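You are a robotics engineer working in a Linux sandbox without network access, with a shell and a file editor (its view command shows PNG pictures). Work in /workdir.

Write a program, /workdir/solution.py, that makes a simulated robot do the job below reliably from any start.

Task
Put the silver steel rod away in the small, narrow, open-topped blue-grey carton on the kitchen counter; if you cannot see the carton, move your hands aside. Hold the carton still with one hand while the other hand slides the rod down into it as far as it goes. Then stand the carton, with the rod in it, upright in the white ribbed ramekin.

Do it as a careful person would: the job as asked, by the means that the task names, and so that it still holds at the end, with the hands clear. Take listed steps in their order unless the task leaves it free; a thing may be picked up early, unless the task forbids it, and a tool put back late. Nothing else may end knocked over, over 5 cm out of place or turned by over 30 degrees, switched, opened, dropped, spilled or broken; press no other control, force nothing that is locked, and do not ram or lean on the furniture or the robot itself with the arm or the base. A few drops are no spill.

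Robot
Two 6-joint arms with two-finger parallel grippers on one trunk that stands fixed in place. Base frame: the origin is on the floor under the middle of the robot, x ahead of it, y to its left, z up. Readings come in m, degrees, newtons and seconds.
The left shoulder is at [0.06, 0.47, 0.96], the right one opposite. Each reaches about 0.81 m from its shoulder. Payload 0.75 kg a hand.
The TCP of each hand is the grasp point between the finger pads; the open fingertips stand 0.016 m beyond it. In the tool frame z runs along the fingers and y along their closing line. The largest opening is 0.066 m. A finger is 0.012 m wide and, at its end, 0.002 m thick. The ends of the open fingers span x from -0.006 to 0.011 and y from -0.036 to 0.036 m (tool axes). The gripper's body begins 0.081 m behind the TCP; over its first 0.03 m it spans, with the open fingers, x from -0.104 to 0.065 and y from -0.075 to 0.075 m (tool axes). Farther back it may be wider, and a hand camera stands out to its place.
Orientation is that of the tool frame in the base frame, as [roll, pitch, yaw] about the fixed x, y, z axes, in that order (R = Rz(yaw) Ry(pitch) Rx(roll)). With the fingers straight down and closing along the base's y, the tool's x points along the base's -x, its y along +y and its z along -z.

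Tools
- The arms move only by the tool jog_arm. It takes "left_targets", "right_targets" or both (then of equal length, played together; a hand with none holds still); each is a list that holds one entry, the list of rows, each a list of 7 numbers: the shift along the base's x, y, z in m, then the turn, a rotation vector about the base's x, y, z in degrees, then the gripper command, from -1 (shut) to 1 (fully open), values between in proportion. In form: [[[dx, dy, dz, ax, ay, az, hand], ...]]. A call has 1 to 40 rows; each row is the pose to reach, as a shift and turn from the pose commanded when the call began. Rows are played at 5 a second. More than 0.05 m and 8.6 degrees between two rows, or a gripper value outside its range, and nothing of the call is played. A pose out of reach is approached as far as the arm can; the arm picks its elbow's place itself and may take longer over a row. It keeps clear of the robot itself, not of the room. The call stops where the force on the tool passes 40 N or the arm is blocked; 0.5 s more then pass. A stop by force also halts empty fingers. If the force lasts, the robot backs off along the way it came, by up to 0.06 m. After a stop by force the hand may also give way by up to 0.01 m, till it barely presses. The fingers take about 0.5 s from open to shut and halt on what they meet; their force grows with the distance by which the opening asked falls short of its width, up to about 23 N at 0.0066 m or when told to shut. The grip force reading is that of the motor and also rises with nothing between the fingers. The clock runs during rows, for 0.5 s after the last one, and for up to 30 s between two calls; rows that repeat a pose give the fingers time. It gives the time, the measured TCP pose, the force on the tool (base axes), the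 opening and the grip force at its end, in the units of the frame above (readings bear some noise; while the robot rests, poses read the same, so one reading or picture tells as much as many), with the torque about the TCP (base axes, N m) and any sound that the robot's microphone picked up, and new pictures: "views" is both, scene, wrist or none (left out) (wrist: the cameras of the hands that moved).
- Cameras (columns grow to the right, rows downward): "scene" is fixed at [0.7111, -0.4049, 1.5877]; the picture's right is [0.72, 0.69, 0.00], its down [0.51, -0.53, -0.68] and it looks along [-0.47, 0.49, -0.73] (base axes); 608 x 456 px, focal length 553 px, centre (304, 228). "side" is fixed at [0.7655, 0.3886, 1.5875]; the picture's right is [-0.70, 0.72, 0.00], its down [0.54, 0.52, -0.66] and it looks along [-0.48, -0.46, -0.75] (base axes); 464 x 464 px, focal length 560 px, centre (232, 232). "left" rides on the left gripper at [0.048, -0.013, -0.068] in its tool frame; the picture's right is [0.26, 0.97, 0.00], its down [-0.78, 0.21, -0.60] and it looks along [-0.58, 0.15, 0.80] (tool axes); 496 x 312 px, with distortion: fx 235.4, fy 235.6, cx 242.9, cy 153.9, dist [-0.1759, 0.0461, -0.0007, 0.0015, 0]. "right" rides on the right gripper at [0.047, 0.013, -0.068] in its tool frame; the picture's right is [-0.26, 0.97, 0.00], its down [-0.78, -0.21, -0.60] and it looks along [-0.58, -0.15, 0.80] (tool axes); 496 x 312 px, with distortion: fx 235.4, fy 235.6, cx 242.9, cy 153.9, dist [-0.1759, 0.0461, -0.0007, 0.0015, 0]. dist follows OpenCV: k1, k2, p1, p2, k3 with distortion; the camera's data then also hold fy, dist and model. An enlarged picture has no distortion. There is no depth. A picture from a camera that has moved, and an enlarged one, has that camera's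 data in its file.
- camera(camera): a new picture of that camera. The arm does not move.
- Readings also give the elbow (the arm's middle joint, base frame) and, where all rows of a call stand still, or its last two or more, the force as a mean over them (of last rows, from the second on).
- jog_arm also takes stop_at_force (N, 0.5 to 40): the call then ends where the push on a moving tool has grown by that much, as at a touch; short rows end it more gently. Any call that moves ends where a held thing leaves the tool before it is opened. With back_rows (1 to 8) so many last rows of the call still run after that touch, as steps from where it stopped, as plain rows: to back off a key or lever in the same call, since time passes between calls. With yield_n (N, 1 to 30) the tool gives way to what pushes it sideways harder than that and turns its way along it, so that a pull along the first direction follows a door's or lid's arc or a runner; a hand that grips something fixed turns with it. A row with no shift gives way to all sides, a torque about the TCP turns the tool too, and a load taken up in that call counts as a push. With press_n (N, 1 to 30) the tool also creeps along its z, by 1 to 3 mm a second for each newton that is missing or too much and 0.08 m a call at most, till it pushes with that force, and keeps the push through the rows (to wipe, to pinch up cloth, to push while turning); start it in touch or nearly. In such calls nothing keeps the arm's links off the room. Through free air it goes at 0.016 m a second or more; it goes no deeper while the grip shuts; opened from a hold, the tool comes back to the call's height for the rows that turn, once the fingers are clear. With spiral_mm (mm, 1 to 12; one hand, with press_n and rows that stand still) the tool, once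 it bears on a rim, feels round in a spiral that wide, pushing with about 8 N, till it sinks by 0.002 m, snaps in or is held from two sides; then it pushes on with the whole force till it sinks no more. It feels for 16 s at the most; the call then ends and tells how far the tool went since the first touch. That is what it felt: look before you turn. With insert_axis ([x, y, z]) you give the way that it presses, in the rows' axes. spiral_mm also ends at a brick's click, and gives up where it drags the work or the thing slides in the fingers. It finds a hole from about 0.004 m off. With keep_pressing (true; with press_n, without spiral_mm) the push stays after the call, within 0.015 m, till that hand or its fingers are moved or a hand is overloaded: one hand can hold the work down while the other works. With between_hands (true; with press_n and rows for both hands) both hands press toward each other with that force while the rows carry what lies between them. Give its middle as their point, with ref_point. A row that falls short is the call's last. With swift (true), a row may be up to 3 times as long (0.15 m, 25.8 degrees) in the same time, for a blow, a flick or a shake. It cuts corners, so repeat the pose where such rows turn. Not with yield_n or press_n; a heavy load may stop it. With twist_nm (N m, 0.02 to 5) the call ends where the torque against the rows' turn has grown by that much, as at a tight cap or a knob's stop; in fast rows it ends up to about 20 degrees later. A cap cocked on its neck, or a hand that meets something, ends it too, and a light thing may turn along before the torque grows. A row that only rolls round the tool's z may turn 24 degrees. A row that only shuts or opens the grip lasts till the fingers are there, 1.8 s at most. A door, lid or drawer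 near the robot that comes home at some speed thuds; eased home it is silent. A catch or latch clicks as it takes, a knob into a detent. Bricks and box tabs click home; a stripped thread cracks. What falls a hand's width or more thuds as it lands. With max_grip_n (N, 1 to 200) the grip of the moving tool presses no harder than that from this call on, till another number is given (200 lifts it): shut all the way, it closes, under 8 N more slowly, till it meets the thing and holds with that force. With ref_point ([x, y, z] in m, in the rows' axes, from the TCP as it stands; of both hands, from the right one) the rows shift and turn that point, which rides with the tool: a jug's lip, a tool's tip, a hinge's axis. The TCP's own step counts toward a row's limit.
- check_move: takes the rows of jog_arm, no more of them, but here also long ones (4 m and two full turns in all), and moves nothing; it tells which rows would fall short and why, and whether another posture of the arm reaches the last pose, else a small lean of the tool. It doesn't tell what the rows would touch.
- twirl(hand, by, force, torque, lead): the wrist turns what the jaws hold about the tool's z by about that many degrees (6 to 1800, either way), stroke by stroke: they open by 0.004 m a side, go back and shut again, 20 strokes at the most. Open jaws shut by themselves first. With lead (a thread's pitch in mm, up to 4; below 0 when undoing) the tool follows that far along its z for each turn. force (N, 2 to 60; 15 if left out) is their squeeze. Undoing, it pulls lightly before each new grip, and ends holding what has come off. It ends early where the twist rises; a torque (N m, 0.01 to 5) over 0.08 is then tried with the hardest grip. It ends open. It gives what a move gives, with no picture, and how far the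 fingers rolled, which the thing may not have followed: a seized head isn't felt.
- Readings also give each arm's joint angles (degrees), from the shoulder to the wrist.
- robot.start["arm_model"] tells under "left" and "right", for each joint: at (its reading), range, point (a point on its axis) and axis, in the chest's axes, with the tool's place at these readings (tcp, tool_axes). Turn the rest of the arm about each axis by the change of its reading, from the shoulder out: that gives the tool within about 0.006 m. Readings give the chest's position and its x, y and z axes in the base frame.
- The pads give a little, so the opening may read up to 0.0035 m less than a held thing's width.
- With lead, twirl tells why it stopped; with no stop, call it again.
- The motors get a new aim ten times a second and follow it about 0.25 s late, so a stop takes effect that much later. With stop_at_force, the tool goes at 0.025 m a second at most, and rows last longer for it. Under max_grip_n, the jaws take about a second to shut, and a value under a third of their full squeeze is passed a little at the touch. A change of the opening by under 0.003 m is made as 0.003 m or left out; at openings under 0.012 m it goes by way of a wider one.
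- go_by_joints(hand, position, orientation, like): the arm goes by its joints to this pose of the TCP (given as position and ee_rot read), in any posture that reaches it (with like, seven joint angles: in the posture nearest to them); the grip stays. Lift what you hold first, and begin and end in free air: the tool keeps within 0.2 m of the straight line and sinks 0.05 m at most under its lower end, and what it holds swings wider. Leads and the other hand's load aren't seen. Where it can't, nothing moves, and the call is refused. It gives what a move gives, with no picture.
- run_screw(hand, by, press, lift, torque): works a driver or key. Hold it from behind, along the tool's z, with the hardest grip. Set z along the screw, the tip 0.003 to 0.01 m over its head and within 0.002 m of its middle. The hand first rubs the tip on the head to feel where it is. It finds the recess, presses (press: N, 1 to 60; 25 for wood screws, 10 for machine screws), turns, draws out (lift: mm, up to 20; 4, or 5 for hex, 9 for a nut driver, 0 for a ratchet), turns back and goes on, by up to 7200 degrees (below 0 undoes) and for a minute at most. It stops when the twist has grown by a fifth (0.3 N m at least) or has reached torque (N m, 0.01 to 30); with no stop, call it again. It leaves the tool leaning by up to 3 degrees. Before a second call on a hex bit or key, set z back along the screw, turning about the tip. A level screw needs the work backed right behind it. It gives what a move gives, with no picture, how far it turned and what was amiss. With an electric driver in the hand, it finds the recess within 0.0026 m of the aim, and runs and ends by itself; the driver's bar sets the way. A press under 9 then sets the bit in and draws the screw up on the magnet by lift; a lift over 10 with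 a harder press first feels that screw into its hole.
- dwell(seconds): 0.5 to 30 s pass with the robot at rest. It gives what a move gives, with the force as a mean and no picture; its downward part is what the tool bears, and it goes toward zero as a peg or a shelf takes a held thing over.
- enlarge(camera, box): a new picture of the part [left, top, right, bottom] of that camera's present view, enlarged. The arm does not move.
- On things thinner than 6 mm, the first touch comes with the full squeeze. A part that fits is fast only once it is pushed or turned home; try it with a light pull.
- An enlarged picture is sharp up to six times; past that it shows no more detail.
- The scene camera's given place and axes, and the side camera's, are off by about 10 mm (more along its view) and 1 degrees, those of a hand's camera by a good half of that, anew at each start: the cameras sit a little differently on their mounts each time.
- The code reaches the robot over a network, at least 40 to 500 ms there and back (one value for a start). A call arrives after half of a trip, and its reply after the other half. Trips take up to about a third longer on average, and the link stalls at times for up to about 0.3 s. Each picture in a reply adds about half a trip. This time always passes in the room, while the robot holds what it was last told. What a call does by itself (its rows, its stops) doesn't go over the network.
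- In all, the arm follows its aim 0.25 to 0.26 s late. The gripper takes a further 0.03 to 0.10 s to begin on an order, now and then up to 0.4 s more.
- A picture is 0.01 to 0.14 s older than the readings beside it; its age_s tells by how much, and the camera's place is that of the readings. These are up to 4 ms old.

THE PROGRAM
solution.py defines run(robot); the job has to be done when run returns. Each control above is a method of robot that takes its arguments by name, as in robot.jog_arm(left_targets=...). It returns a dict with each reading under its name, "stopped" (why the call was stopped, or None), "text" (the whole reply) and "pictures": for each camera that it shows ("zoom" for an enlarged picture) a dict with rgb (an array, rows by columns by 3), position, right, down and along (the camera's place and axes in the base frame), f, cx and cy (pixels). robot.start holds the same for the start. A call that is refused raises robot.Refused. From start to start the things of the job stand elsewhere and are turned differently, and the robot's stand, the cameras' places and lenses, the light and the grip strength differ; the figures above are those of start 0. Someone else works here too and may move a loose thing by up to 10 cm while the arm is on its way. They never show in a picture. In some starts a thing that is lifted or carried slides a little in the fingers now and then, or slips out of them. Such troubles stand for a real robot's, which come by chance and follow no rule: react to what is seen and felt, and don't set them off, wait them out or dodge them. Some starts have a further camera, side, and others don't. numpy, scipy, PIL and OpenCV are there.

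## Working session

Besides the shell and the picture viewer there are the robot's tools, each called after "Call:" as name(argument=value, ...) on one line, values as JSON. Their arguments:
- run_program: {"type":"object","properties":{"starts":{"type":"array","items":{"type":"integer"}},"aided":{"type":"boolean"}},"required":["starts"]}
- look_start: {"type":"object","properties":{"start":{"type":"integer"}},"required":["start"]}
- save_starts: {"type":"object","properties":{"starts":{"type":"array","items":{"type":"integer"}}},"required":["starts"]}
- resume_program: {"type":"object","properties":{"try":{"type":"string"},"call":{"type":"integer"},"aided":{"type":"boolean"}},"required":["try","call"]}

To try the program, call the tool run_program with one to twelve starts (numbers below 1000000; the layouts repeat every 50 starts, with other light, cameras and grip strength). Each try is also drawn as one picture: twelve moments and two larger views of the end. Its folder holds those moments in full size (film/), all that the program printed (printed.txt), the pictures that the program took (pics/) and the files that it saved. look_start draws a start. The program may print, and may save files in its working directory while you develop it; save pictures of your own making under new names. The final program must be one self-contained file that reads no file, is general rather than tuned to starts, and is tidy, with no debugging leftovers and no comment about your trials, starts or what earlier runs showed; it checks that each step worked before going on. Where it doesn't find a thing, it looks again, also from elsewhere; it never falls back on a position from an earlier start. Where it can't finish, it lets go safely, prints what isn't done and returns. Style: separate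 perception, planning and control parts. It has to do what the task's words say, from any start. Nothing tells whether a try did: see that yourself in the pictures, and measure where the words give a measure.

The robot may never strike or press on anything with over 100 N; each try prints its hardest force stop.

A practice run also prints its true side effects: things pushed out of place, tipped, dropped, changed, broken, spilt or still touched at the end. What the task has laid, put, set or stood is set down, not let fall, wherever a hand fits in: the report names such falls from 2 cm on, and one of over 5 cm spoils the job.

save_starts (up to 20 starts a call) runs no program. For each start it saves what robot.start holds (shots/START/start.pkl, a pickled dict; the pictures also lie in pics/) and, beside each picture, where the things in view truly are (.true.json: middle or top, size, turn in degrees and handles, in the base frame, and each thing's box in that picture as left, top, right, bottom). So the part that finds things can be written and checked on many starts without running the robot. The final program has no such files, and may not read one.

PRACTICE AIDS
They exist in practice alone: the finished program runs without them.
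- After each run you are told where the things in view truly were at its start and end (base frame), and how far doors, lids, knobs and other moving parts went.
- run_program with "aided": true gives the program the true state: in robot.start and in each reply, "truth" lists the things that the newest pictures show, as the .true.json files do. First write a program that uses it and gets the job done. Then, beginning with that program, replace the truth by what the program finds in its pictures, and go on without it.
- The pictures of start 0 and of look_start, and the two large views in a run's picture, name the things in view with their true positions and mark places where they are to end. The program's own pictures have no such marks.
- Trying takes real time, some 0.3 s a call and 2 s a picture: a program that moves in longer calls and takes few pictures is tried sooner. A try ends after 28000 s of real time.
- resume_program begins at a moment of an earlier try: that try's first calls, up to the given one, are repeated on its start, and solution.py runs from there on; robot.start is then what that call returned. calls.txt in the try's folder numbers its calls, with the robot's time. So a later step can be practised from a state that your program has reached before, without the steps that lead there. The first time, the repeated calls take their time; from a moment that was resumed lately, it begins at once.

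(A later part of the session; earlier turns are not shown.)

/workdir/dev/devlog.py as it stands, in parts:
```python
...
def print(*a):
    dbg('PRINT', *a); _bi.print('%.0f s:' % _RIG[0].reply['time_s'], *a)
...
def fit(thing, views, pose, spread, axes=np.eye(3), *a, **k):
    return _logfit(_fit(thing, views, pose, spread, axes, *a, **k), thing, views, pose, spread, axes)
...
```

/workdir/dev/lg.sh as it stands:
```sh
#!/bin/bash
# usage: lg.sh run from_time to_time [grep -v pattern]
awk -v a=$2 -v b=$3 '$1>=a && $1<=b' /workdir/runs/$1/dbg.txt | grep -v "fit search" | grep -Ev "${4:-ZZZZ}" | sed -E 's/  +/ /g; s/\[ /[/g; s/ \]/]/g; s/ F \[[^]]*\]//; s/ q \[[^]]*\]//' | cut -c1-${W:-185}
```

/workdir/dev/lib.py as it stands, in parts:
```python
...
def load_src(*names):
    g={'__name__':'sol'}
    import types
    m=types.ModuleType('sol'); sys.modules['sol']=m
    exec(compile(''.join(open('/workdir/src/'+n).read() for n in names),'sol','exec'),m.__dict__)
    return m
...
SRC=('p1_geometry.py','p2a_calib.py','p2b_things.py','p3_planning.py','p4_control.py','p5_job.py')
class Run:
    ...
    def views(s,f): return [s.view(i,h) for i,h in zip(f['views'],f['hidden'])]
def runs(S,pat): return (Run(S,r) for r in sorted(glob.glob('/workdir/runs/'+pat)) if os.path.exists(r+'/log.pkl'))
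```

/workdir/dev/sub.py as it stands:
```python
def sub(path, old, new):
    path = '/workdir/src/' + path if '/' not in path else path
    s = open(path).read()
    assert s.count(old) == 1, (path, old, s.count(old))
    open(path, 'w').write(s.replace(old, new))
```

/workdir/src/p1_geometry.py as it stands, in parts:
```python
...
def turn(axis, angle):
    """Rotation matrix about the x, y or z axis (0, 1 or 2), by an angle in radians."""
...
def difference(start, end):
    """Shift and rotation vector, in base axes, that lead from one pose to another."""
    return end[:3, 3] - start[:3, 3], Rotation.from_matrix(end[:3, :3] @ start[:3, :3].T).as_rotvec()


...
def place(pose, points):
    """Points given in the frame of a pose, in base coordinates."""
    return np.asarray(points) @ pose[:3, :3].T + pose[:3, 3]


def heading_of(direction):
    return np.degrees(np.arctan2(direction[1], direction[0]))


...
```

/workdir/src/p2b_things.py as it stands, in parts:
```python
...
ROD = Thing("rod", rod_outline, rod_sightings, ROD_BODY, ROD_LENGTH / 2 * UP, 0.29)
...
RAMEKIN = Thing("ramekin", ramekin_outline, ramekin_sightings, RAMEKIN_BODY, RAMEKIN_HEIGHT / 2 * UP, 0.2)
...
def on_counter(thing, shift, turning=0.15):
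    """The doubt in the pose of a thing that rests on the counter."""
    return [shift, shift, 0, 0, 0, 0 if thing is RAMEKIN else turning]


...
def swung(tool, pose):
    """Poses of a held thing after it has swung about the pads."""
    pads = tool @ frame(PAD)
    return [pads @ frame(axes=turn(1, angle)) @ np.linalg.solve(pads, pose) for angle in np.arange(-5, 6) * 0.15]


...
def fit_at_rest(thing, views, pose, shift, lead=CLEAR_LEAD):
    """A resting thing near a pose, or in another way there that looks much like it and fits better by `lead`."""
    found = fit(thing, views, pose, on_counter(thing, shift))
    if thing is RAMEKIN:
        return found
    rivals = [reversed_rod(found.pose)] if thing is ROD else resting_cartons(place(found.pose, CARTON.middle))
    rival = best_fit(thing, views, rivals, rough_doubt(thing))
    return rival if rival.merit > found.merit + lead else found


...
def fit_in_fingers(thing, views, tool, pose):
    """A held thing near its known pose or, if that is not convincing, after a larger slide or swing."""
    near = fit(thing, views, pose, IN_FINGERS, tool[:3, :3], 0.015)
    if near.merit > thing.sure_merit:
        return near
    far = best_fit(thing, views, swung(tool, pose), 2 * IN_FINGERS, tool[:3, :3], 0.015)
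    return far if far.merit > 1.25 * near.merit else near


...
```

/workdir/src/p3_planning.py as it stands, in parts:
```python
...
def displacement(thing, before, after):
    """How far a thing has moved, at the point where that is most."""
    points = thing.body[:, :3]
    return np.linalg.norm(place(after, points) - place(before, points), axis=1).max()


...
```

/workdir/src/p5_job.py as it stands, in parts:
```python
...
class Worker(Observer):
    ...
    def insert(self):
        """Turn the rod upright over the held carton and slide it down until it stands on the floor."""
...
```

```bash
cd /workdir; W=200 dev/lg.sh 022_start70 90 1280 "  #|let_go|withdraw|> close|feel_down|rss|fit examine|fit shift_of|> find" | head -120
```

```text
 107.0 > pack #46 right carton p20 w22 c0.3 left rod p-0 w11 c0.0
 107.0 > take #46 right carton p20 w22 c0.3
 159.8 < close None 0.0207
 159.8 fit take carton [30, 31] q 0.51 seen 1.55 m 0.43 mid [0.4679 -0.0354 0.925] z [0. -0. 1.] yaw 26 d [0.3 -0.1 0.] [-0. -0. -0.9]
 161.6 > take #61 left rod p-0 w11 c0.0
 172.5 PRINT Trouble: the rod is not where it was seen before.
 182.2 > put_back #72 right
 199.9 > glance #81 
 228.1 > pack #96 right carton p20 w22 c0.3 left rod p-0 w11 c0.0
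 228.1 > take #96 right carton p20 w22 c0.3
 272.7 < close None 0.0208
 272.7 fit take carton [52, 53] q 0.49 seen 1.57 m 0.41 mid [0.4681 -0.0352 0.925] z [0.002 -0.004 1.] yaw 26 d [-0.1 -0.3 0.] [-0. -0. -0.5]
 274.6 > take #112 left rod p-0 w11 c0.0
 293.0 < close None 0.01
 293.0 fit take rod [58, 59] q 0.31 seen 0.67 m 0.21 mid [0.4371 0.1537 0.8955] z [-0.967 -0.253 -0.] yaw -75 d [-0.5 0.5 0.] [0. 0. 0.]
 293.0 > insert #125 
 296.0 fit slip_in rod [60, 61] q 0.37 seen 0.64 m 0.25 mid [0.4375 0.1531 0.9212] z [-0.968 -0.25 -0.002] yaw 78 d [0.4 0. 0.5] [0. -0.3 0.1]
 296.0 fit slip_in rod [60, 61] q 0.55 seen 0.61 m 0.37 mid [0.4317 0.1513 0.9288] z [-0.753 -0.274 0.598] yaw -165 d [10.2 -0.3 9.2] [-1.9 2.3 -3.8]
 296.0 PRINT Trouble: the rod cannot be brought over the carton.
 296.0 > put_back #128 left
 338.7 > put_back #146 right
 356.4 > glance #155 
 384.1 fit rod_in_carton rod [69] q 0.12 seen 1.00 m 0.10 mid [0.4616 -0.0362 0.9536] z [0.041 0.1 -0.994] yaw -153 d [-1. 3. 0.1] [0.6 1.4 0.]
 384.1 > pack #167 right carton p20 w22 c0.3 left rod p-0 w11 c0.0
 384.1 > take #167 right carton p20 w22 c0.3
 422.5 < close None 0.0208
 422.5 fit take carton [75, 76] q 0.51 seen 1.65 m 0.43 mid [0.4688 -0.0344 0.925] z [0.001 -0.003 1.] yaw 26 d [-0. -0.2 0.] [0. 0. -0.]
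 424.3 > take #182 left rod p-0 w11 c0.0
 442.7 < close None 0.01
 442.7 fit take rod [81, 82] q 0.36 seen 0.64 m 0.25 mid [0.4401 0.1558 0.8955] z [-0.978 -0.208 0.] yaw -78 d [-1. 0.1 0.] [-0. 0. 0.7]
 442.7 > insert #195 
 445.8 fit slip_in rod [83, 84] q 0.44 seen 0.63 m 0.30 mid [0.441 0.1559 0.9225] z [-0.981 -0.196 -0.001] yaw 75 d [0.4 -0.1 0.7] [-0. -0.1 -0.]
 445.8 fit slip_in rod [83, 84] q 0.52 seen 0.56 m 0.34 mid [0.4418 0.1557 0.9267] z [-0.803 -0.212 0.557] yaw -169 d [3. -0.3 12.8] [-1.7 -0.6 -2.3]
 457.9 STOPPED time_s: 457.9 | left_position: [0.4349, 0.0729, 0.9883] | left_ee_rot: [-137.4, 13.1, 138.3] | left_ft_force: [-3.0, 2.3, -0.9] | left_ft_torque: [-0.05, -0.01, 0.01] | left_gripper_wid
 457.9 SOUND heard: thud
 457.9 PRINT Trouble: the left arm was stopped: stopped in row 13 (left hand): the held thing left the tool; the commanded pose is now the measured one.
 466.0 > put_back #204 right
 484.3 > glance #213 
 512.1 fit rod_in_carton rod [92] q 0.12 seen 1.00 m 0.10 mid [0.4604 -0.0373 0.954] z [0.017 0.075 -0.997] yaw -154 d [-2.6 1.1 0.1] [-0. -3.6 -0.]
 512.1 > move #229 left rod p30 w11 c5.0 
 512.1 > take #229 left rod p30 w11 c5.0
 554.1 < close None 0.01
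 554.1 fit take rod [102, 103] q 0.45 seen 0.96 m 0.34 mid [0.451 0.0331 0.8955] z [-0.998 0.067 -0.] yaw -80 d [1.5 2.7 0.] [0. 0. -1.3]
 554.1 > carry #244 left 
 556.9 fit slip_in rod [104, 105] q 0.47 seen 0.94 m 0.36 mid [0.4514 0.0335 0.9044] z [-0.998 0.062 0.028] yaw 164 d [0.5 -0.1 -0.7] [0. -1.1 0.]
 556.9 fit slip_in rod [104, 105] q 0.47 seen 0.95 m 0.36 mid [0.4515 0.0335 0.9051] z [-0.998 0.06 0.035] yaw 166 d [0.9 -0.1 -1.2] [0.1 -1.5 -0.1]
 561.8 STOPPED time_s: 561.8 | left_position: [0.4731, 0.1006, 0.9214] | left_ee_rot: [179.2, -28.9, -1.3] | left_ft_force: [-1.6, 1.5, 0.0] | left_ft_torque: [0.01, 0.12, 0.06] | left_gripper_width: 
 561.8 PRINT Trouble: the left arm was stopped: stopped in row 7 (left hand): the held thing left the tool; the commanded pose is now the measured one.
 577.5 > glance #256 
 605.2 fit rod_in_carton rod [113] q 0.13 seen 1.00 m 0.10 mid [0.4604 -0.0374 0.9539] z [0.016 0.075 -0.997] yaw -154 d [-2.7 1.1 -0.] [-0. -3.6 -0.]
 605.2 > move #272 left rod p15 w11 c0.6 
 605.2 > take #272 left rod p15 w11 c0.6
 643.5 < close None 0.01
 643.5 fit take rod [123, 124] q 0.51 seen 1.10 m 0.40 mid [0.4537 0.0655 0.8955] z [-0.999 -0.041 0.] yaw -88 d [-0.5 0.7 0.] [0. 0. 0.9]
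 643.5 > carry #285 left 
 646.3 STOPPED time_s: 646.3 | left_position: [0.4774, 0.0674, 0.9204] | left_ee_rot: [179.1, -14.1, 2.0] | left_ft_force: [0.5, -0.5, 0.3] | left_ft_torque: [-0.08, -0.01, 0.0] | left_gripper_width: 
 646.3 PRINT Trouble: the left arm was stopped: stopped in row 5 (left hand): the held thing left the tool; the commanded pose is now the measured one.
 661.9 > glance #294 
 690.1 fit rod_in_carton rod [132] q 0.12 seen 1.00 m 0.09 mid [0.4602 -0.0377 0.9539] z [0.014 0.071 -0.997] yaw -154 d [-2.9 0.9 0.1] [-0.2 -3.4 0.]
 690.1 > move #306 left rod p15 w11 c0.6 
 690.1 > take #306 left rod p15 w11 c0.6
 727.3 < close None 0.0097
 727.3 fit take rod [138, 139] q 0.47 seen 1.07 m 0.37 mid [0.4541 0.0669 0.8955] z [-0.999 -0.04 -0.] yaw -88 d [-0.2 0.9 0.] [-0. -0. 0.4]
 727.3 > carry #321 left 
 730.3 fit slip_in rod [140, 141] q 0.49 seen 1.06 m 0.38 mid [0.4542 0.0671 0.909] z [-0.999 -0.041 -0.004] yaw -24 d [0.9 -0.4 -0.8] [-0.2 0.6 0.]
 730.3 fit slip_in rod [140, 141] q 0.49 seen 1.05 m 0.38 mid [0.4542 0.0672 0.9096] z [-0.999 -0.041 0.002] yaw -171 d [1.1 -0.6 -1.4] [-0.1 0.3 0.]
 738.1 fit slip_in rod [142, 143] q 0.49 seen 1.03 m 0.38 mid [0.4512 0.1903 0.9161] z [-1. -0.003 -0.001] yaw -79 d [-0.4 -0.4 -0.1] [0.2 -0.8 -0.1]
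 738.1 fit slip_in rod [142, 143] q 0.50 seen 1.02 m 0.39 mid [0.4509 0.1912 0.9199] z [-0.999 0.004 0.032] yaw -167 d [-0.7 -1.3 0.2] [-0.1 6. 0.2]
 765.3 fit rod_in_carton rod [149] q 0.13 seen 1.00 m 0.10 mid [0.4611 -0.0369 0.9535] z [0.035 0.091 -0.995] yaw -155 d [-2.8 0.7 -0.] [0.5 2. 0.]
 765.3 > pack #345 right carton p25 w22 c0.1 left rod p-0 w11 c0.0
 765.3 > take #345 right carton p25 w22 c0.1
 802.4 < close None 0.0208
 802.4 fit take carton [155, 156] q 0.50 seen 1.62 m 0.42 mid [0.4694 -0.0319 0.925] z [0.001 -0.002 1.] yaw 25 d [0.8 -0.4 0.] [-0. 0. -0.6]
 804.3 > take #361 left rod p-0 w11 c0.0
 822.2 < close None 0.01
 822.2 fit take rod [161, 162] q 0.40 seen 0.51 m 0.26 mid [0.4408 0.1913 0.8955] z [-1. -0.019 0.] yaw -89 d [-0.4 1.1 0.] [-0. -0. 0.7]
 822.2 > insert #374 
 825.2 fit slip_in rod [163, 164] q 0.43 seen 0.49 m 0.27 mid [0.4412 0.1907 0.9233] z [-1. -0.006 -0.001] yaw 47 d [0.8 0.8 -0.7] [-0. -0.3 0.]
 825.2 fit slip_in rod [163, 164] q 0.56 seen 0.65 m 0.38 mid [0.4379 0.1907 0.9224] z [-0.81 -0.088 0.58] yaw 178 d [6.7 0.8 16.3] [-3.6 1. -3.2]
 825.2 PRINT Trouble: the rod cannot be brought over the carton.
 825.2 > put_back #377 left
 865.3 > put_back #393 right
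 882.5 > glance #402 
 910.4 fit rod_in_carton rod [172] q 0.12 seen 1.00 m 0.09 mid [0.4618 -0.0363 0.9536] z [0.046 0.102 -0.994] yaw -154 d [-3.3 1.5 0.] [0.7 1.1 0.]
 910.4 > pack #414 right carton p25 w22 c0.1 left rod p-0 w11 c0.0
 910.4 > take #414 right carton p25 w22 c0.1
 948.3 < close None 0.0208
 948.3 fit take carton [178, 179] q 0.51 seen 1.58 m 0.43 mid [0.4707 -0.0324 0.925] z [0.002 -0.004 1.] yaw 25 d [-0. -0.3 0.] [0. 0. -0.2]
 950.2 > take #429 left rod p-0 w11 c0.0
 970.2 < close None 0.01
 970.2 fit take rod [184, 185] q 0.46 seen 0.67 m 0.32 mid [0.4401 0.1912 0.8955] z [-0.998 0.062 0.] yaw -94 d [1.8 0.7 0.] [0. 0. 0.7]
 970.2 > insert #443 
 973.3 fit slip_in rod [186, 187] q 0.43 seen 0.69 m 0.30 mid [0.4405 0.1899 0.9263] z [-0.998 0.062 -0.006] yaw 18 d [0.3 -0.4 -1.1] [-0.1 -0.5 0.]
 973.3 fit slip_in rod [186, 187] q 0.44 seen 0.68 m 0.31 mid [0.4406 0.1898 0.9271] z [-0.997 0.068 -0.021] yaw -1 d [0.3 -0.5 -1.8] [-0. -1.4 0.4]
 992.2 fit slip_in carton [188, 189] q 0.55 seen 1.09 m 0.43 mid [0.4709 -0.0309 0.9243] z [-0.019 -0.022 1.] yaw 25 d [0.3 0. 0.8] [-0.1 -1.1 0.4]
 992.2 fit slip_in rod [190, 191, 192] q 0.39 seen 1.15 m 0.31 mid [0.4821 0.0062 1.0514] z [0.005 0.022 -1.] yaw -105 d [-4.3 0.3 0.4] [-0. 1.3 0.]
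 992.2 fit slip_in rod [190, 191, 192] q 0.40 seen 1.17 m 0.32 mid [0.4821 0.0029 1.0527] z [0.007 -0.05 -0.999] yaw -105 d [-5.2 1.2 -0.4] [0.2 5.9 1.2]
 992.2 > line_up #456 
 992.2 PRINT Trouble: the rod cannot be brought over the carton.
 992.2 > put_back #456 left
1041.9 > put_back #474 right
1059.1 > glance #483 
1086.9 fit rod_in_carton rod [200] q 0.13 seen 1.00 m 0.10 mid [0.4609 -0.0359 0.9537] z [0.03 0.108 -0.994] yaw -154 d [-4.9 1. 0.2] [1.4 1.8 -0.]
1086.9 > pack #495 right carton p25 w22 c0.1 left rod p-0 w11 c0.0
1086.9 > take #495 right carton p25 w22 c0.1
1127.3 < close None 0.0208
1127.3 fit take carton [206, 207] q 0.52 seen 1.60 m 0.44 mid [0.4703 -0.0297 0.925] z [0. -0. 1.] yaw 24 d [-0. -0.5 0.] [0. -0. -0.8]
1129.2 > take #512 left rod p-0 w11 c0.0
1151.2 < close None 0.01
1151.2 fit take rod [212, 213] q 0.48 seen 0.70 m 0.34 mid [0.4358 0.1932 0.8955] z [-0.998 0.066 0.] yaw -94 d [1.2 0.7 0.] [-0. 0. 1.]
1151.2 > insert #527 
1154.3 fit slip_in rod [214, 215] q 0.46 seen 0.71 m 0.32 mid [0.4368 0.1924 0.9242] z [-0.997 0.068 -0.02] yaw -10 d [0.6 -0.2 1.8] [0.1 -1.2 0.]
1154.3 fit slip_in rod [214, 215] q 0.42 seen 0.74 m 0.30 mid [0.4368 0.1934 0.9268] z [-0.998 0.068 0.017] yaw 164 d [0.7 0.8 3.1] [-0.2 -7.7 0.]
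1173.3 fit slip_in carton [216, 217] q 0.55 seen 1.09 m 0.43 mid [0.4716 -0.028 0.9267] z [-0.02 -0.017 1.] yaw 25 d [-0.2 0.3 1.] [-0.2 -1. 0.1]
1173.3 fit slip_in rod [218, 219, 220] q 0.39 seen 1.12 m 0.31 mid [0.4834 0.0106 1.0494] z [0.017 0.015 -1.] yaw -105 d [-0.2 0.3 -1.2] [-0.1 0.9 0.7]
1173.3 fit slip_in rod [218, 219, 220] q 0.39 seen 1.14 m 0.31 mid [0.4832 0.0078 1.0508] z [0.016 -0.048 -0.999] yaw -105 d [-0.8 0.8 -2.4] [0. 6. 1.5]
1173.3 > line_up #540 
1183.2 fit slip_in rod [221, 222, 223] q 0.39 seen 1.63 m 0.33 mid [0.4717 -0.0263 1.0343] z [-0.008 -0.003 -1.] yaw -105 d [-0.4 0.1 -0.9] [0. -0.3 0.1]
1183.2 fit slip_in rod [221, 222, 223] q 0.39 seen 1.62 m 0.33 mid [0.4715 -0.0264 1.0343] z [-0.007 -0.004 -1.] yaw -104 d [0.3 -0.1 -4.6] [-0.6 8.2 0.1]
1207.9 fit slip_in rod [224, 225, 226] q 0.29 seen 1.24 m 0.23 mid [0.473 -0.0267 0.9554] z [0.004 -0.017 -1.] yaw -105 d [1.1 0.1 0.] [-0.1 -0.2 0.3]
```

```bash
cd /workdir; cat dev/v.py; cat dev/lib.py | head -80; cat dev/t55.py | head -40
```

```text
import sys; sys.path.insert(0,'dev')
from lib import *
S=load_src(*SRC)
ims=[];labs=[]
for spec in sys.argv[2:]:
    run,idx=spec.split(':'); R=Run(S,run)
    for i in map(int,idx.split(',')):
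        v=R.view(i); im=(255*(v.rgb/255)**0.7).astype(np.uint8)
        F=[f for f in R.fits if i in f['views']]
        if F:
            f=F[-1]; v.hidden_by=f['hidden'][f['views'].index(i)]; im=draw(S,v,R.things.get(f['thing'],S.ROD),f['pose'])
        ims.append(im); labs.append(f'{run[4:]} {i}')
show(ims,int(sys.argv[1]),labs,h=312)
import pickle,numpy as np,glob,cv2,sys,os,time
np.set_printoptions(suppress=True,precision=3,linewidth=200)
def load_src(*names):
    g={'__name__':'sol'}
    import types
    m=types.ModuleType('sol'); sys.modules['sol']=m
    exec(compile(''.join(open('/workdir/src/'+n).read() for n in names),'sol','exec'),m.__dict__)
    return m
sys.path.insert(0,'/workdir')
from sheet import sheet
def load_run(S,r):
    L=pickle.load(open(r+'/log.pkl','rb')); V=[]
    for d in L['views']:
        v=S.View.__new__(S.View); v.__dict__.update(d); v._features={}; V.append(v)
    if 'tint' not in L['views'][0]:
        P=S.MAP_POINTS[100:500:10,350:950:10]
        for v in V:
            e={h:L['errors'][{'left':6,'right':18}[h]:][:6] for h in S.HANDS}
            B=[]
            for h in S.HANDS:
                q=S.inverse(h,v.tools[h])+(e[h] if len(V) and any(v is w for w in V[:13]) else 0)
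                b=S.arm_body(h,q,v.widths[h]); B.append(b[:S.FINGER_BALLS] if h==v.name else b)
            v.hidden_by=np.vstack(B)
        for n in ('scene','left','right'):
            c=[S.sample(S.blueness(v.rgb),v.project(P))[v.sees(P)] for v in V[:13] if v.name==n]
            for v in V:
                if v.name==n and c: v.tint=float(np.median(np.concatenate(c)))
    L['V']=V
    T={}
    for t in (L['truth'] or [])+sum([v.truth or [] for v in V[:13]],[]): T.setdefault(t['name'],t)
    L['T']=T
    return L
SURVEYS=sorted(glob.glob('/workdir/runs/007_*')+glob.glob('/workdir/runs/010_*')+glob.glob('/workdir/runs/006_*'),key=lambda r:int(r.split('start')[-1]))
def show(ims,cols,labels=None,h=None,name='a'):
    ims=[cv2.cvtColor(i,cv2.COLOR_GRAY2RGB) if i.ndim==2 else i for i in ims]
    if h: ims=[cv2.resize(i,None,fx=h/i.shape[0],fy=h/i.shape[0],interpolation=cv2.INTER_AREA) for i in ims]
    cv2.imwrite(f'/workdir/view/{name}.png',sheet(ims,cols,labels=labels)[:,:,::-1])
def u8(a,lo,hi): return np.clip((a-lo)/(hi-lo)*255,0,255).astype(np.uint8)

def draw(S,v,thing,pose,im=None,col=(0,255,0),k=1):
    if im is None: im=cv2.resize((255*(v.rgb/255)**0.7).astype(np.uint8),None,fx=k,fy=k)
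    o=thing.outline(np.linalg.solve(pose,v.pose)[:3,3],pose[2,:3]); o=o[o[:,6]>=0.8]
    P=S.place(pose,o[:,:3]); px=(v.project(P)+.5)*k-.5
    for p,s in zip(px,v.sees(P)):
        if abs(p).max()<1e4: cv2.circle(im,tuple(np.rint(p).astype(int)),1,col if s else (255,0,0),-1)
    return im
def true_poses(S,T):
    c=T['open eyelet setter carton']; r=T['eyelet setter']; m=T['ramekin']
    return {S.CARTON:S.standing([*c['centre'][:2],0.89],c['yaw']),
      S.ROD:S.frame([r['centre'][0]+.06,r['centre'][1],0.8955],S.turn(1,-np.pi/2)), S.RAMEKIN:S.standing([*m['centre'][:2],0.89],0)}

SRC=('p1_geometry.py','p2a_calib.py','p2b_things.py','p3_planning.py','p4_control.py','p5_job.py')
class Run:
    def __init__(s,S,r):
        s.S=S; s.name=os.path.basename(r); s.L=pickle.load(open((r if '/' in r else '/workdir/runs/'+r)+'/log.pkl','rb')); s.fits=s.L['fits']
        s.things={t.name:t for t in (S.CARTON,S.ROD,S.RAMEKIN)}
    def view(s,i,hidden=None):
        S=s.S; v=S.View.__new__(S.View); v.__dict__.update(s.L['views'][i]); v.rgb=cv2.imdecode(v.rgb,1); v._features={}
        if hidden is not None: v.hidden_by=hidden
        return v
    def views(s,f): return [s.view(i,h) for i,h in zip(f['views'],f['hidden'])]
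def runs(S,pat): return (Run(S,r) for r in sorted(glob.glob('/workdir/runs/'+pat)) if os.path.exists(r+'/log.pkl'))
import sys; sys.path.insert(0,'dev')
from lib import *
S=load_src(*SRC)
ims=[]
for name in sys.argv[1:]:
  R=Run(S,name); seen=set()
  for f in R.fits:
    if f['thing']=='carton' and f['who']==['examine'] and len(f['views'])>2 and tuple(f['views']) not in seen and len(seen)<4:
        seen.add(tuple(f['views'])); V=R.views(f); t=time.process_time()
        r=S.best_fit(S.CARTON,V,S.propped_cartons(S.place(f['pose'],S.CARTON.middle)),S.PROPPED); T=f['truth']
        print(name,f['views'],'rest %.2f propped %.2f'%(f['quality']*f['seen']/(f['seen']+.3),r.merit),(1000*(S.place(r.pose,S.CARTON.middle)-T['centre'])).round(),'tilt %.0f true'%S.tilt_of(r.pose),T['tilt'],'%.0fs'%(time.process_time()-t))
    if f['thing']=='rod' and f['who']==['rod_in_carton']:
        c=[g for g in R.fits if g['thing']=='carton' and g['call']<=f['call'] and g['who']==['examine'] and g['quality']>.4]
        if c and S.lies(c[-1]['pose']) and f['call']-c[-1]['call']<5:
            r=S.fit_in_carton(R.views(f),c[-1]['pose']); T=f['truth']; w=S.World(poses={S.CARTON:c[-1]['pose'],S.ROD:r.pose})
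            print(name,'rod',f['views'],'old %.2f new %.2f'%(f['quality']*f['seen']/(f['seen']+.3),r.merit),T and (1000*(S.place(r.pose,S.ROD.middle)-T['centre'])).round(),'depth %.3f'%w.rod_depth)
```

```bash
cd /workdir; python dev/v.py 3 022_start77:49,50,51,71,72,73 022_start70:60,61,59,83,84,164
```

```text
(no output)
```

View /workdir/view/a.png

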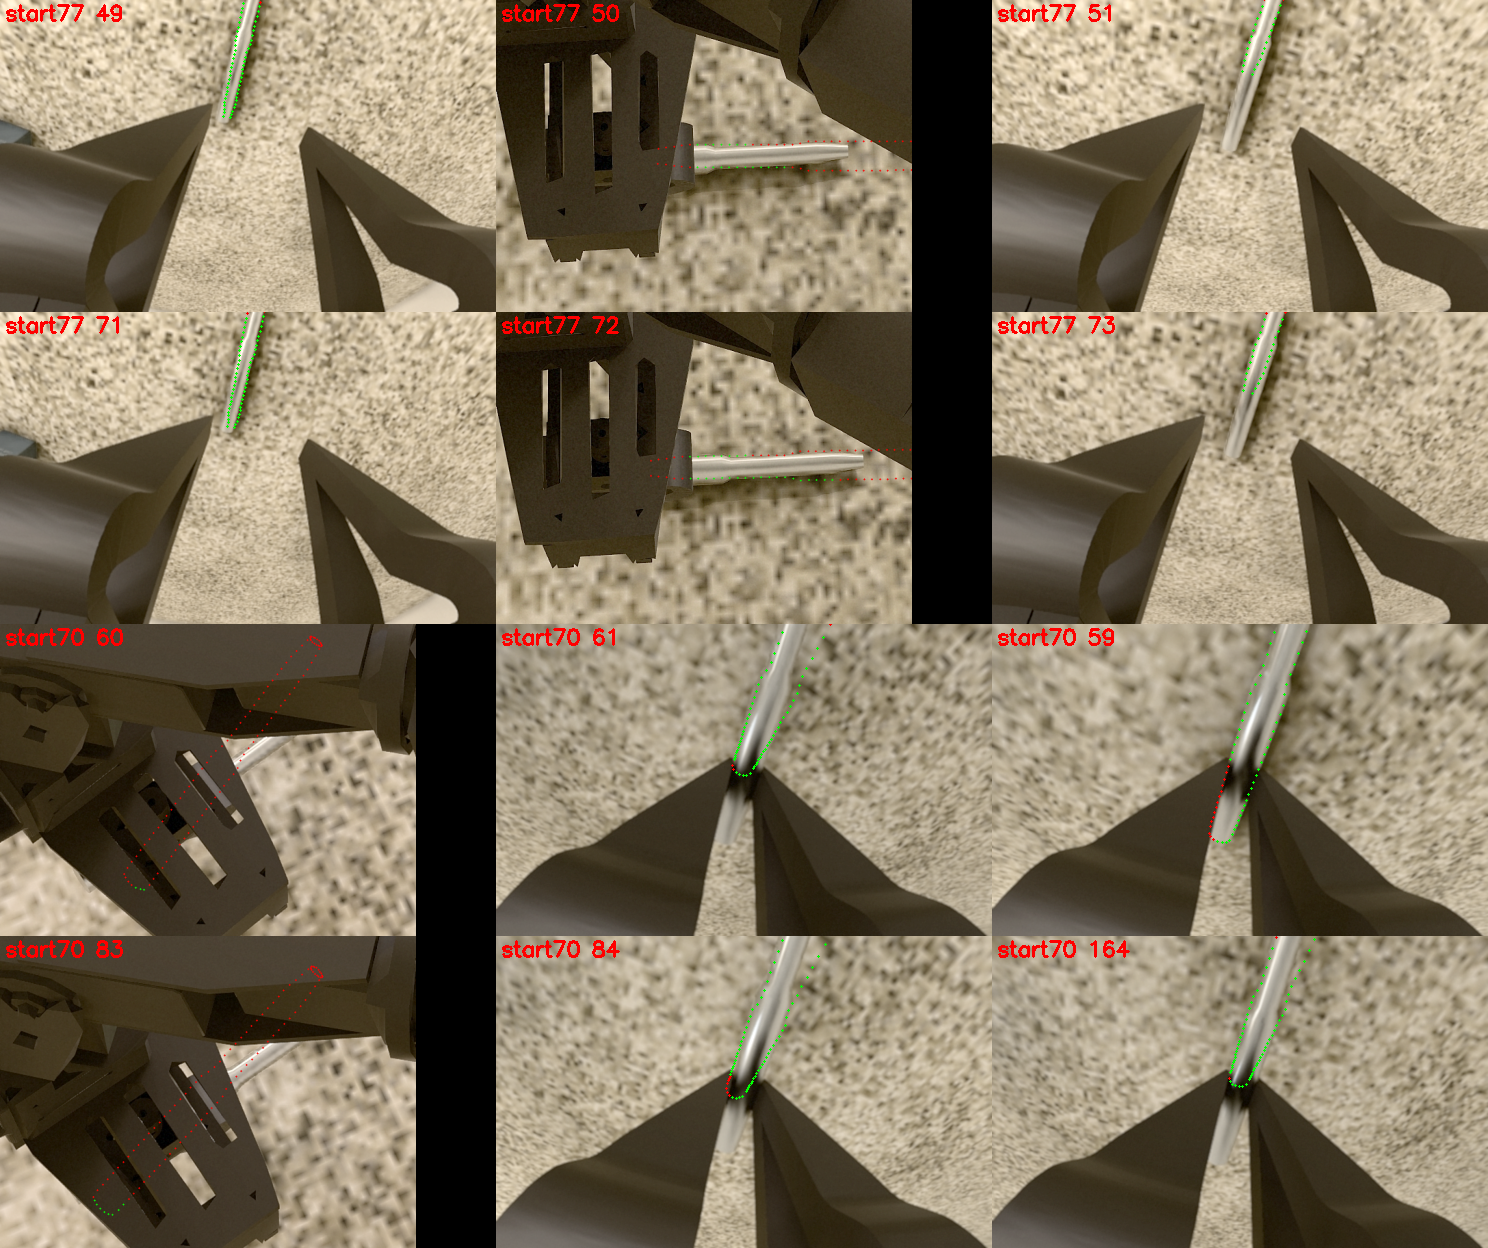

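```bash
cd /workdir; cat > dev/t60.py <<'EOF'
import sys; sys.path.insert(0,'dev')
from lib import *
S=load_src(*SRC)
for R in runs(S,'0[12]*'):
    if R.name<'014': continue
    F=R.fits
    for i,f in enumerate(F):
        if f['who']!=['slip_in']: continue
        if i and F[i-1]['views']==f['views'] and F[i-1]['who']==['slip_in']: continue
        m=lambda g:g['quality']*g['seen']/(g['seen']+.3)
        g=F[i+1] if i+1<len(F) and F[i+1]['views']==f['views'] else None
        c=g if g and m(g)>1.25*m(f) else f
        th=R.things[f['thing']]
        d=S.displacement(th,f['guess'],c['pose'])
        if d>0.006:
            sh,ro=S.difference(f['guess'],c['pose']); mid=S.place(c['pose'],th.middle)
            T=f['truth']
            print(R.name,f['thing'],f['views'],'near %.2f'%m(f),'far %.2f'%m(g) if g else '','FAR' if c is g else 'near','d %.0f'%(1000*d),'mid',(1000*(mid-S.place(f['guess'],th.middle))@f['axes']).round(),'rot %.0f'%np.degrees(ro@f['axes'])[1],'z0',f['guess'][2,2].round(2),'z1',c['pose'][2,2].round(2), *(['TRUE',(1000*(mid-T['centre'])).round(),T['tilt']] if T else []))
EOF
python dev/t60.py
```

```text
Traceback (most recent call last):
  File "/workdir/dev/t60.py", line 4, in <module>
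    for R in runs(S,'0[12]*'):
             ~~~~^^^^^^^^^^^^
  File "/workdir/dev/lib.py", line 62, in <genexpr>
    def runs(S,pat): return (Run(S,r) for r in sorted(glob.glob('/workdir/runs/'+pat)) if os.path.exists(r+'/log.pkl'))
                             ~~~^^^^^
  File "/workdir/dev/lib.py", line 55, in __init__
    s.S=S; s.name=os.path.basename(r); s.L=pickle.load(open((r if '/' in r else '/workdir/runs/'+r)+'/log.pkl','rb')); s.fits=s.L['fits']
                                                                                                                              ~~~^^^^^^^^
KeyError: 'fits'
```

```bash
cd /workdir; cat > dev/t61.py <<'EOF'
import sys; sys.path.insert(0,'dev')
from lib import *
S=load_src(*SRC)
n=0;D=[]
for R in runs(S,'0[12]*'):
    if R.name<'014': continue
    F=R.fits
    for i,f in enumerate(F):
        if f['who']!=['shift_of']: continue
        if i and F[i-1]['views']==f['views']: continue
        m=lambda g:g['quality']*g['seen']/(g['seen']+.3)
        th=R.things[f['thing']]
        d=S.displacement(th,f['guess'],f['pose']); n+=1
        if d>0.005 and m(f)>th.least_merit:
            mid=S.place(f['pose'],th.middle); T=f['truth']
            print(R.name,f['thing'],f['views'],'m %.2f seen %.2f'%(m(f),f['seen']),'d %.0f'%(1000*d),'mid',(1000*(mid-S.place(f['guess'],th.middle))@f['guess'][:3,:3]).round(), *(['TRUE',(1000*(mid-T['centre'])).round(),T['tilt']] if T else []))
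print(n)
EOF
python dev/t61.py
```

```text
Traceback (most recent call last):
  File "/workdir/dev/t61.py", line 5, in <module>
    for R in runs(S,'0[12]*'):
             ~~~~^^^^^^^^^^^^
  File "/workdir/dev/lib.py", line 62, in <genexpr>
    def runs(S,pat): return (Run(S,r) for r in sorted(glob.glob('/workdir/runs/'+pat)) if os.path.exists(r+'/log.pkl'))
                             ~~~^^^^^
  File "/workdir/dev/lib.py", line 55, in __init__
    s.S=S; s.name=os.path.basename(r); s.L=pickle.load(open((r if '/' in r else '/workdir/runs/'+r)+'/log.pkl','rb')); s.fits=s.L['fits']
                                                                                                                              ~~~^^^^^^^^
KeyError: 'fits'
```

```bash
cd /workdir; cat >> dev/lib.py <<'EOF'
def runs_from(S,first): return (Run(S,r) for r in sorted(glob.glob('/workdir/runs/0*')) if os.path.basename(r)>=first and os.path.exists(r+'/log.pkl'))
EOF
sed -i "s/runs(S,'0\[12\]\*')/runs_from(S,'014')/" dev/t60.py dev/t61.py; python dev/t60.py; echo; python dev/t61.py
```

```text
015_start12 carton [28, 29] near 0.37  near d 7 mid [5. 1. 4.] rot -1 z0 1.0 z1 1.0 TRUE [-6.  2. -1.] 3
015_start12 rod [70, 71, 72] near 0.42  near d 16 mid [-1.  0.  6.] rot -10 z0 -1.0 z1 -0.98 TRUE [-6.  1. -1.] 170
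015_start13 carton [28, 29] near 0.21 far 0.24 near d 6 mid [4. 1. 2.] rot -4 z0 1.0 z1 1.0 TRUE [-4.  0.  0.] 3
015_start14 rod [50, 51, 52] near 0.40  near d 7 mid [-2. -0.  2.] rot -5 z0 -1.0 z1 -1.0 TRUE [-1.  4. -0.] 175
015_start14 carton [76, 77] near 0.41  near d 15 mid [-7.  0. 13.] rot -0 z0 0.0 z1 0.01 TRUE [-1.  4.  1.] 90
015_start15 rod [52, 53, 54] near 0.41  near d 8 mid [2. 1. 2.] rot -6 z0 -1.0 z1 -0.99 TRUE [-2.  6.  0.] 173
015_start18 rod [36, 37, 38] near 0.44  near d 8 mid [-1. -2.  2.] rot -6 z0 -1.0 z1 -0.99 TRUE [-5.  3.  0.] 173
016_start20 rod [59, 60, 61] near 0.37 far 0.37 near d 7 mid [-3.  1.  3.] rot -4 z0 -1.0 z1 -1.0 TRUE [-2. -2.  0.] 176
016_start23 rod [54, 55, 56] near 0.39 far 0.39 near d 7 mid [-4. -1.  4.] rot -2 z0 -1.0 z1 -1.0 TRUE [ 3. -0.  3.] 178
016_start25 carton [32, 33] near 0.41  near d 10 mid [ 6. -0.  8.] rot -1 z0 1.0 z1 1.0 TRUE [-3.  4.  0.] 2
017_start29 rod [68, 69] near 0.18 far 0.25 FAR d 8 mid [4. 1. 1.] rot -6 z0 0.0 z1 -0.11 TRUE [ 2. -1. -1.] 90
017_start29 rod [72, 73, 74] near 0.46  near d 9 mid [-3. -2. -4.] rot 5 z0 -1.0 z1 -1.0 TRUE [ 7.  0. -1.] 174
018_start36 rod [40, 41, 42] near 0.44  near d 6 mid [1. 1. 2.] rot -4 z0 -1.0 z1 -1.0
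019_start54 carton [176, 177] near 0.36  near d 8 mid [7. 0. 1.] rot 3 z0 1.0 z1 1.0
020_start60 carton [123, 124] near 0.41  near d 18 mid [-9.  1. 14.] rot 2 z0 0.01 z1 -0.03 TRUE [-1. -1. -2.] 90
020_start61 rod [134, 135, 136] near 0.23 far 0.23 near d 7 mid [-6. -0. -1.] rot -1 z0 -1.0 z1 -1.0 TRUE [ 7. -1.  7.] 179
020_start61 rod [137, 138, 139] near 0.46  near d 7 mid [ 7. -0.  1.] rot 1 z0 -1.0 z1 -1.0 TRUE [ 7. -2. -0.] 179
021_start64 carton [91, 92] near 0.19 far 0.33 FAR d 26 mid [19.  0.  9.] rot -22 z0 1.0 z1 0.93 TRUE [-1.  5.  2.] 21
021_start66 rod [159, 160, 161] near 0.42  near d 7 mid [4. 0. 2.] rot -4 z0 -1.0 z1 -1.0 TRUE [-6.  0.  1.] 173
021_start66 rod [165, 166, 167] near 0.23 far 0.23 near d 7 mid [-3.  0. -4.] rot -2 z0 -1.0 z1 -1.0 TRUE [-5.  3.  6.] 177
021_start67 rod [169, 170, 171] near 0.16 far 0.25 FAR d 44 mid [-9. -2. 20.] rot -23 z0 -1.0 z1 -0.91 TRUE [-11. -20.   8.] 180
021_start67 rod [172, 173, 174] near 0.17 far 0.37 FAR d 46 mid [  7.   2. -20.] rot 26 z0 -0.91 z1 -1.0 TRUE [-3. -1. -0.] 180
022_start70 rod [60, 61] near 0.25 far 0.37 FAR d 40 mid [ 7. -0. -7.] rot 37 z0 0.0 z1 0.6
022_start70 rod [163, 164] near 0.27 far 0.38 FAR d 35 mid [4. 1. 0.] rot 35 z0 0.0 z1 0.58
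022_start71 rod [80, 81, 82] near 0.44  near d 6 mid [-1. -1.  3.] rot -3 z0 -1.0 z1 -1.0
022_start76 rod [64, 65, 66] near 0.35 far 0.40 near d 7 mid [-4.  3.  3.] rot -1 z0 -1.0 z1 -1.0
022_start77 rod [170, 171, 172] near 0.45  near d 13 mid [-13.  -1.   0.] rot -0 z0 -1.0 z1 -1.0

015_start15 carton [220, 221] m 0.46 seen 1.75 d 12 mid [  0. -11.   0.] TRUE [-0.  4.  0.] 0
019_start35 rod [146, 147] m 0.30 seen 0.69 d 8 mid [ 0. -1.  8.]
019_start51 carton [133, 134] m 0.28 seen 1.68 d 6 mid [6. 0. 0.]
019_start51 carton [225, 226] m 0.25 seen 1.72 d 6 mid [ 6. -0.  0.]
021_start67 carton [44, 45] m 0.43 seen 1.04 d 6 mid [6. 0. 0.] TRUE [-3.  1. -0.] 0
022_start70 rod [159, 160] m 0.41 seen 0.86 d 6 mid [0. 0. 6.]
022_start70 rod [182, 183] m 0.41 seen 0.89 d 8 mid [0. 0. 8.]
022_start70 rod [210, 211] m 0.46 seen 0.93 d 6 mid [ 0. -0.  6.]
022_start77 rod [48, 49] m 0.43 seen 1.00 d 6 mid [0. 0. 6.]
022_start77 rod [50, 51] m 0.35 seen 0.70 d 24 mid [ 0. -2. 24.]
022_start77 rod [72, 73] m 0.34 seen 0.72 d 18 mid [ 0.  1. 18.]
022_start77 rod [90, 91] m 0.33 seen 0.68 d 19 mid [ 0.  1. 19.]
022_start77 rod [108, 109] m 0.34 seen 0.71 d 19 mid [ 0.  0. 19.]
022_start77 rod [126, 127] m 0.33 seen 0.68 d 18 mid [ 0.  1. 18.]
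022_start77 rod [144, 145] m 0.34 seen 0.75 d 16 mid [ 0.  1. 16.]
022_start77 rod [162, 163] m 0.37 seen 0.79 d 11 mid [ 0.  0. 11.]
977
```

```bash
cd /workdir; cat > dev/t62.py <<'EOF'
import sys; sys.path.insert(0,'dev')
from lib import *
S=load_src(*SRC)
m=lambda g:g['quality']*g['seen']/(g['seen']+.3)
rows=[]
for R in runs_from(S,sys.argv[1]):
    if R.name>sys.argv[2]: break
    F=R.fits; ref=None
    for i,f in enumerate(F):
        if f['thing']!='rod': continue
        if f['who']==['examine'] and m(f)>.4: ref=f['pose']
        if f['who']!=['shift_of'] or F[i-1]['views']==f['views'] or ref is None: continue
        if S.displacement(S.ROD,ref,f['guess'])>0.012 or m(f)<0.25: continue
        V=R.views(f); ax=S.turn(2,np.radians(S.heading_of(ref[:3,2]))); out=[]
        for spread,rel in (([.006,.006],0),([.006,.006],.015),([.003,.006],.01),([.003,.006],.02)):
            r=S.fit(S.ROD,V,ref,[*spread,0,0,0,.15],ax,rel)
            out+=[*(1000*(S.place(r.pose,S.ROD.middle)-S.place(ref,S.ROD.middle))@ax)[:2],r.merit]
        rows.append(out)
        if abs(out[0])>4 or abs(out[9])>3: print(R.name,f['views'],np.round(out,2),flush=True)
rows=np.array(rows); print(len(rows),np.abs(rows).mean(0),np.abs(rows).max(0))
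EOF
timeout 550 python dev/t62.py 018 023
```

```text
020_start60 [80, 81] [-8.34  3.55  0.46 -8.39  3.65  0.46 -8.33  3.55  0.46 -8.39  3.56  0.46]
020_start60 [82, 83] [-8.45  3.87  0.46 -8.41  3.91  0.46 -8.38  3.89  0.46 -8.39  3.87  0.46]
020_start62 [102, 103] [-4.81  9.72  0.47 -4.78  9.71  0.47 -4.77  9.69  0.47 -4.73  9.72  0.47]
020_start62 [104, 105] [-4.98  9.77  0.4  -5.01  9.68  0.4  -4.97  9.69  0.4  -4.91  9.74  0.4 ]
022_start70 [77, 78] [-4.09 -0.32  0.44 -4.09 -0.36  0.44 -4.05 -0.34  0.44 -3.93 -0.34  0.44]
022_start77 [50, 51] [5.99 0.19 0.43 0.43 0.24 0.47 0.53 0.22 0.47 0.2  0.23 0.46]
022_start77 [72, 73] [4.29 0.25 0.41 0.09 0.25 0.44 0.11 0.29 0.44 0.09 0.31 0.44]
022_start77 [108, 109] [4.7  0.3  0.4  1.01 0.05 0.44 0.99 0.05 0.44 0.89 0.08 0.44]
100 [0.825 0.483 0.459 0.57  0.473 0.461 0.548 0.469 0.461 0.482 0.466 0.461] [8.452 9.771 0.512 8.41  9.705 0.513 8.383 9.694 0.513 8.391 9.735 0.513]
```

```bash
cd /workdir; cat > /tmp/e2.py <<'EOF'
import sys; sys.path.insert(0,'dev')
from sub import sub
sub('p2b_things.py', '''    found = fit(thing, views, pose, on_counter(thing, shift))
    if thing is RAMEKIN:
''', '''    doubts = on_counter(thing, 0.002, 0.03), on_counter(thing, shift)  # a wide search may lose a faint end
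    found = max((fit(thing, views, pose, doubt) for doubt in doubts), key=lambda found: found.merit)
    if thing is RAMEKIN:
''')
sub('p2b_things.py', '''    return far if far.merit > 1.25 * near.merit else near
''', '''    return far if far.seen > 0.9 and far.merit > max(1.25 * near.merit, thing.least_merit) else near
''')
sub('p2b_things.py', '''after a larger slide or swing."""''', '''clearly seen to have swung."""''')
EOF
python /tmp/e2.py; cat > dev/t63.py <<'EOF'
import sys; sys.path.insert(0,'dev')
from lib import *
S=load_src(*SRC)
for name,vs in (('021_start64',[91,92]),('021_start67',[169,170,171]),('022_start70',[60,61]),('022_start70',[83,84]),('022_start70',[163,164]),('017_start29',[68,69])):
    R=Run(S,name); print(name,[(round(f['quality'],2),round(f['seen'],2)) for f in R.fits if f['views']==vs])
for name,vss in (('022_start77',([48,49],[50,51],[72,73],[90,91],[108,109],[126,127],[144,145],[162,163])),('022_start70',([159,160],[182,183],[210,211])),('019_start35',([146,147],))):
    R=Run(S,name)
    for vs in vss:
        f=[f for f in R.fits if f['views']==vs][0]
        r=S.fit_at_rest(S.ROD,R.views(f),f['guess'],0.006)
        print(name,vs,'m %.2f'%r.merit,(1000*(S.place(r.pose,S.ROD.middle)-S.place(f['guess'],S.ROD.middle))).round(1),S.place(r.pose,S.ROD.middle))
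EOF
python dev/t63.py
```

```text
021_start64 [(np.float64(0.23), 1.54), (np.float64(0.4), 1.5)]
021_start67 [(np.float64(0.23), 0.66), (np.float64(0.32), 1.03)]
022_start70 [(np.float64(0.37), 0.64), (np.float64(0.55), 0.61)]
022_start70 [(np.float64(0.44), 0.63), (np.float64(0.52), 0.56)]
022_start70 [(np.float64(0.43), 0.49), (np.float64(0.56), 0.65)]
017_start29 [(np.float64(0.24), 0.97), (np.float64(0.36), 0.63)]
022_start77 [48, 49] m 0.45 [-2.3 -0.3  0. ] [0.333 0.202 0.895]
022_start77 [50, 51] m 0.42 [1.1 0.1 0. ] [0.33  0.202 0.895]
022_start77 [72, 73] m 0.43 [-1.3 -0.1  0. ] [0.333 0.202 0.895]
022_start77 [90, 91] m 0.43 [-1.6  0.   0. ] [0.333 0.202 0.895]
022_start77 [108, 109] m 0.43 [-4. -0.  0.] [0.33  0.202 0.895]
022_start77 [126, 127] m 0.42 [-2.2  0.1  0. ] [0.332 0.202 0.895]
022_start77 [144, 145] m 0.44 [-0.5  0.   0. ] [0.331 0.202 0.895]
022_start77 [162, 163] m 0.43 [-1.4 -0.1  0. ] [0.333 0.202 0.895]
022_start70 [159, 160] m 0.48 [0.  0.1 0. ] [0.447 0.19  0.895]
022_start70 [182, 183] m 0.46 [-2.6  0.3  0. ] [0.444 0.191 0.895]
022_start70 [210, 211] m 0.50 [ 0.2 -0.1  0. ] [0.441 0.192 0.895]
019_start35 [146, 147] m 0.37 [1.3 0.8 0. ] [ 0.473 -0.006  0.895]
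```

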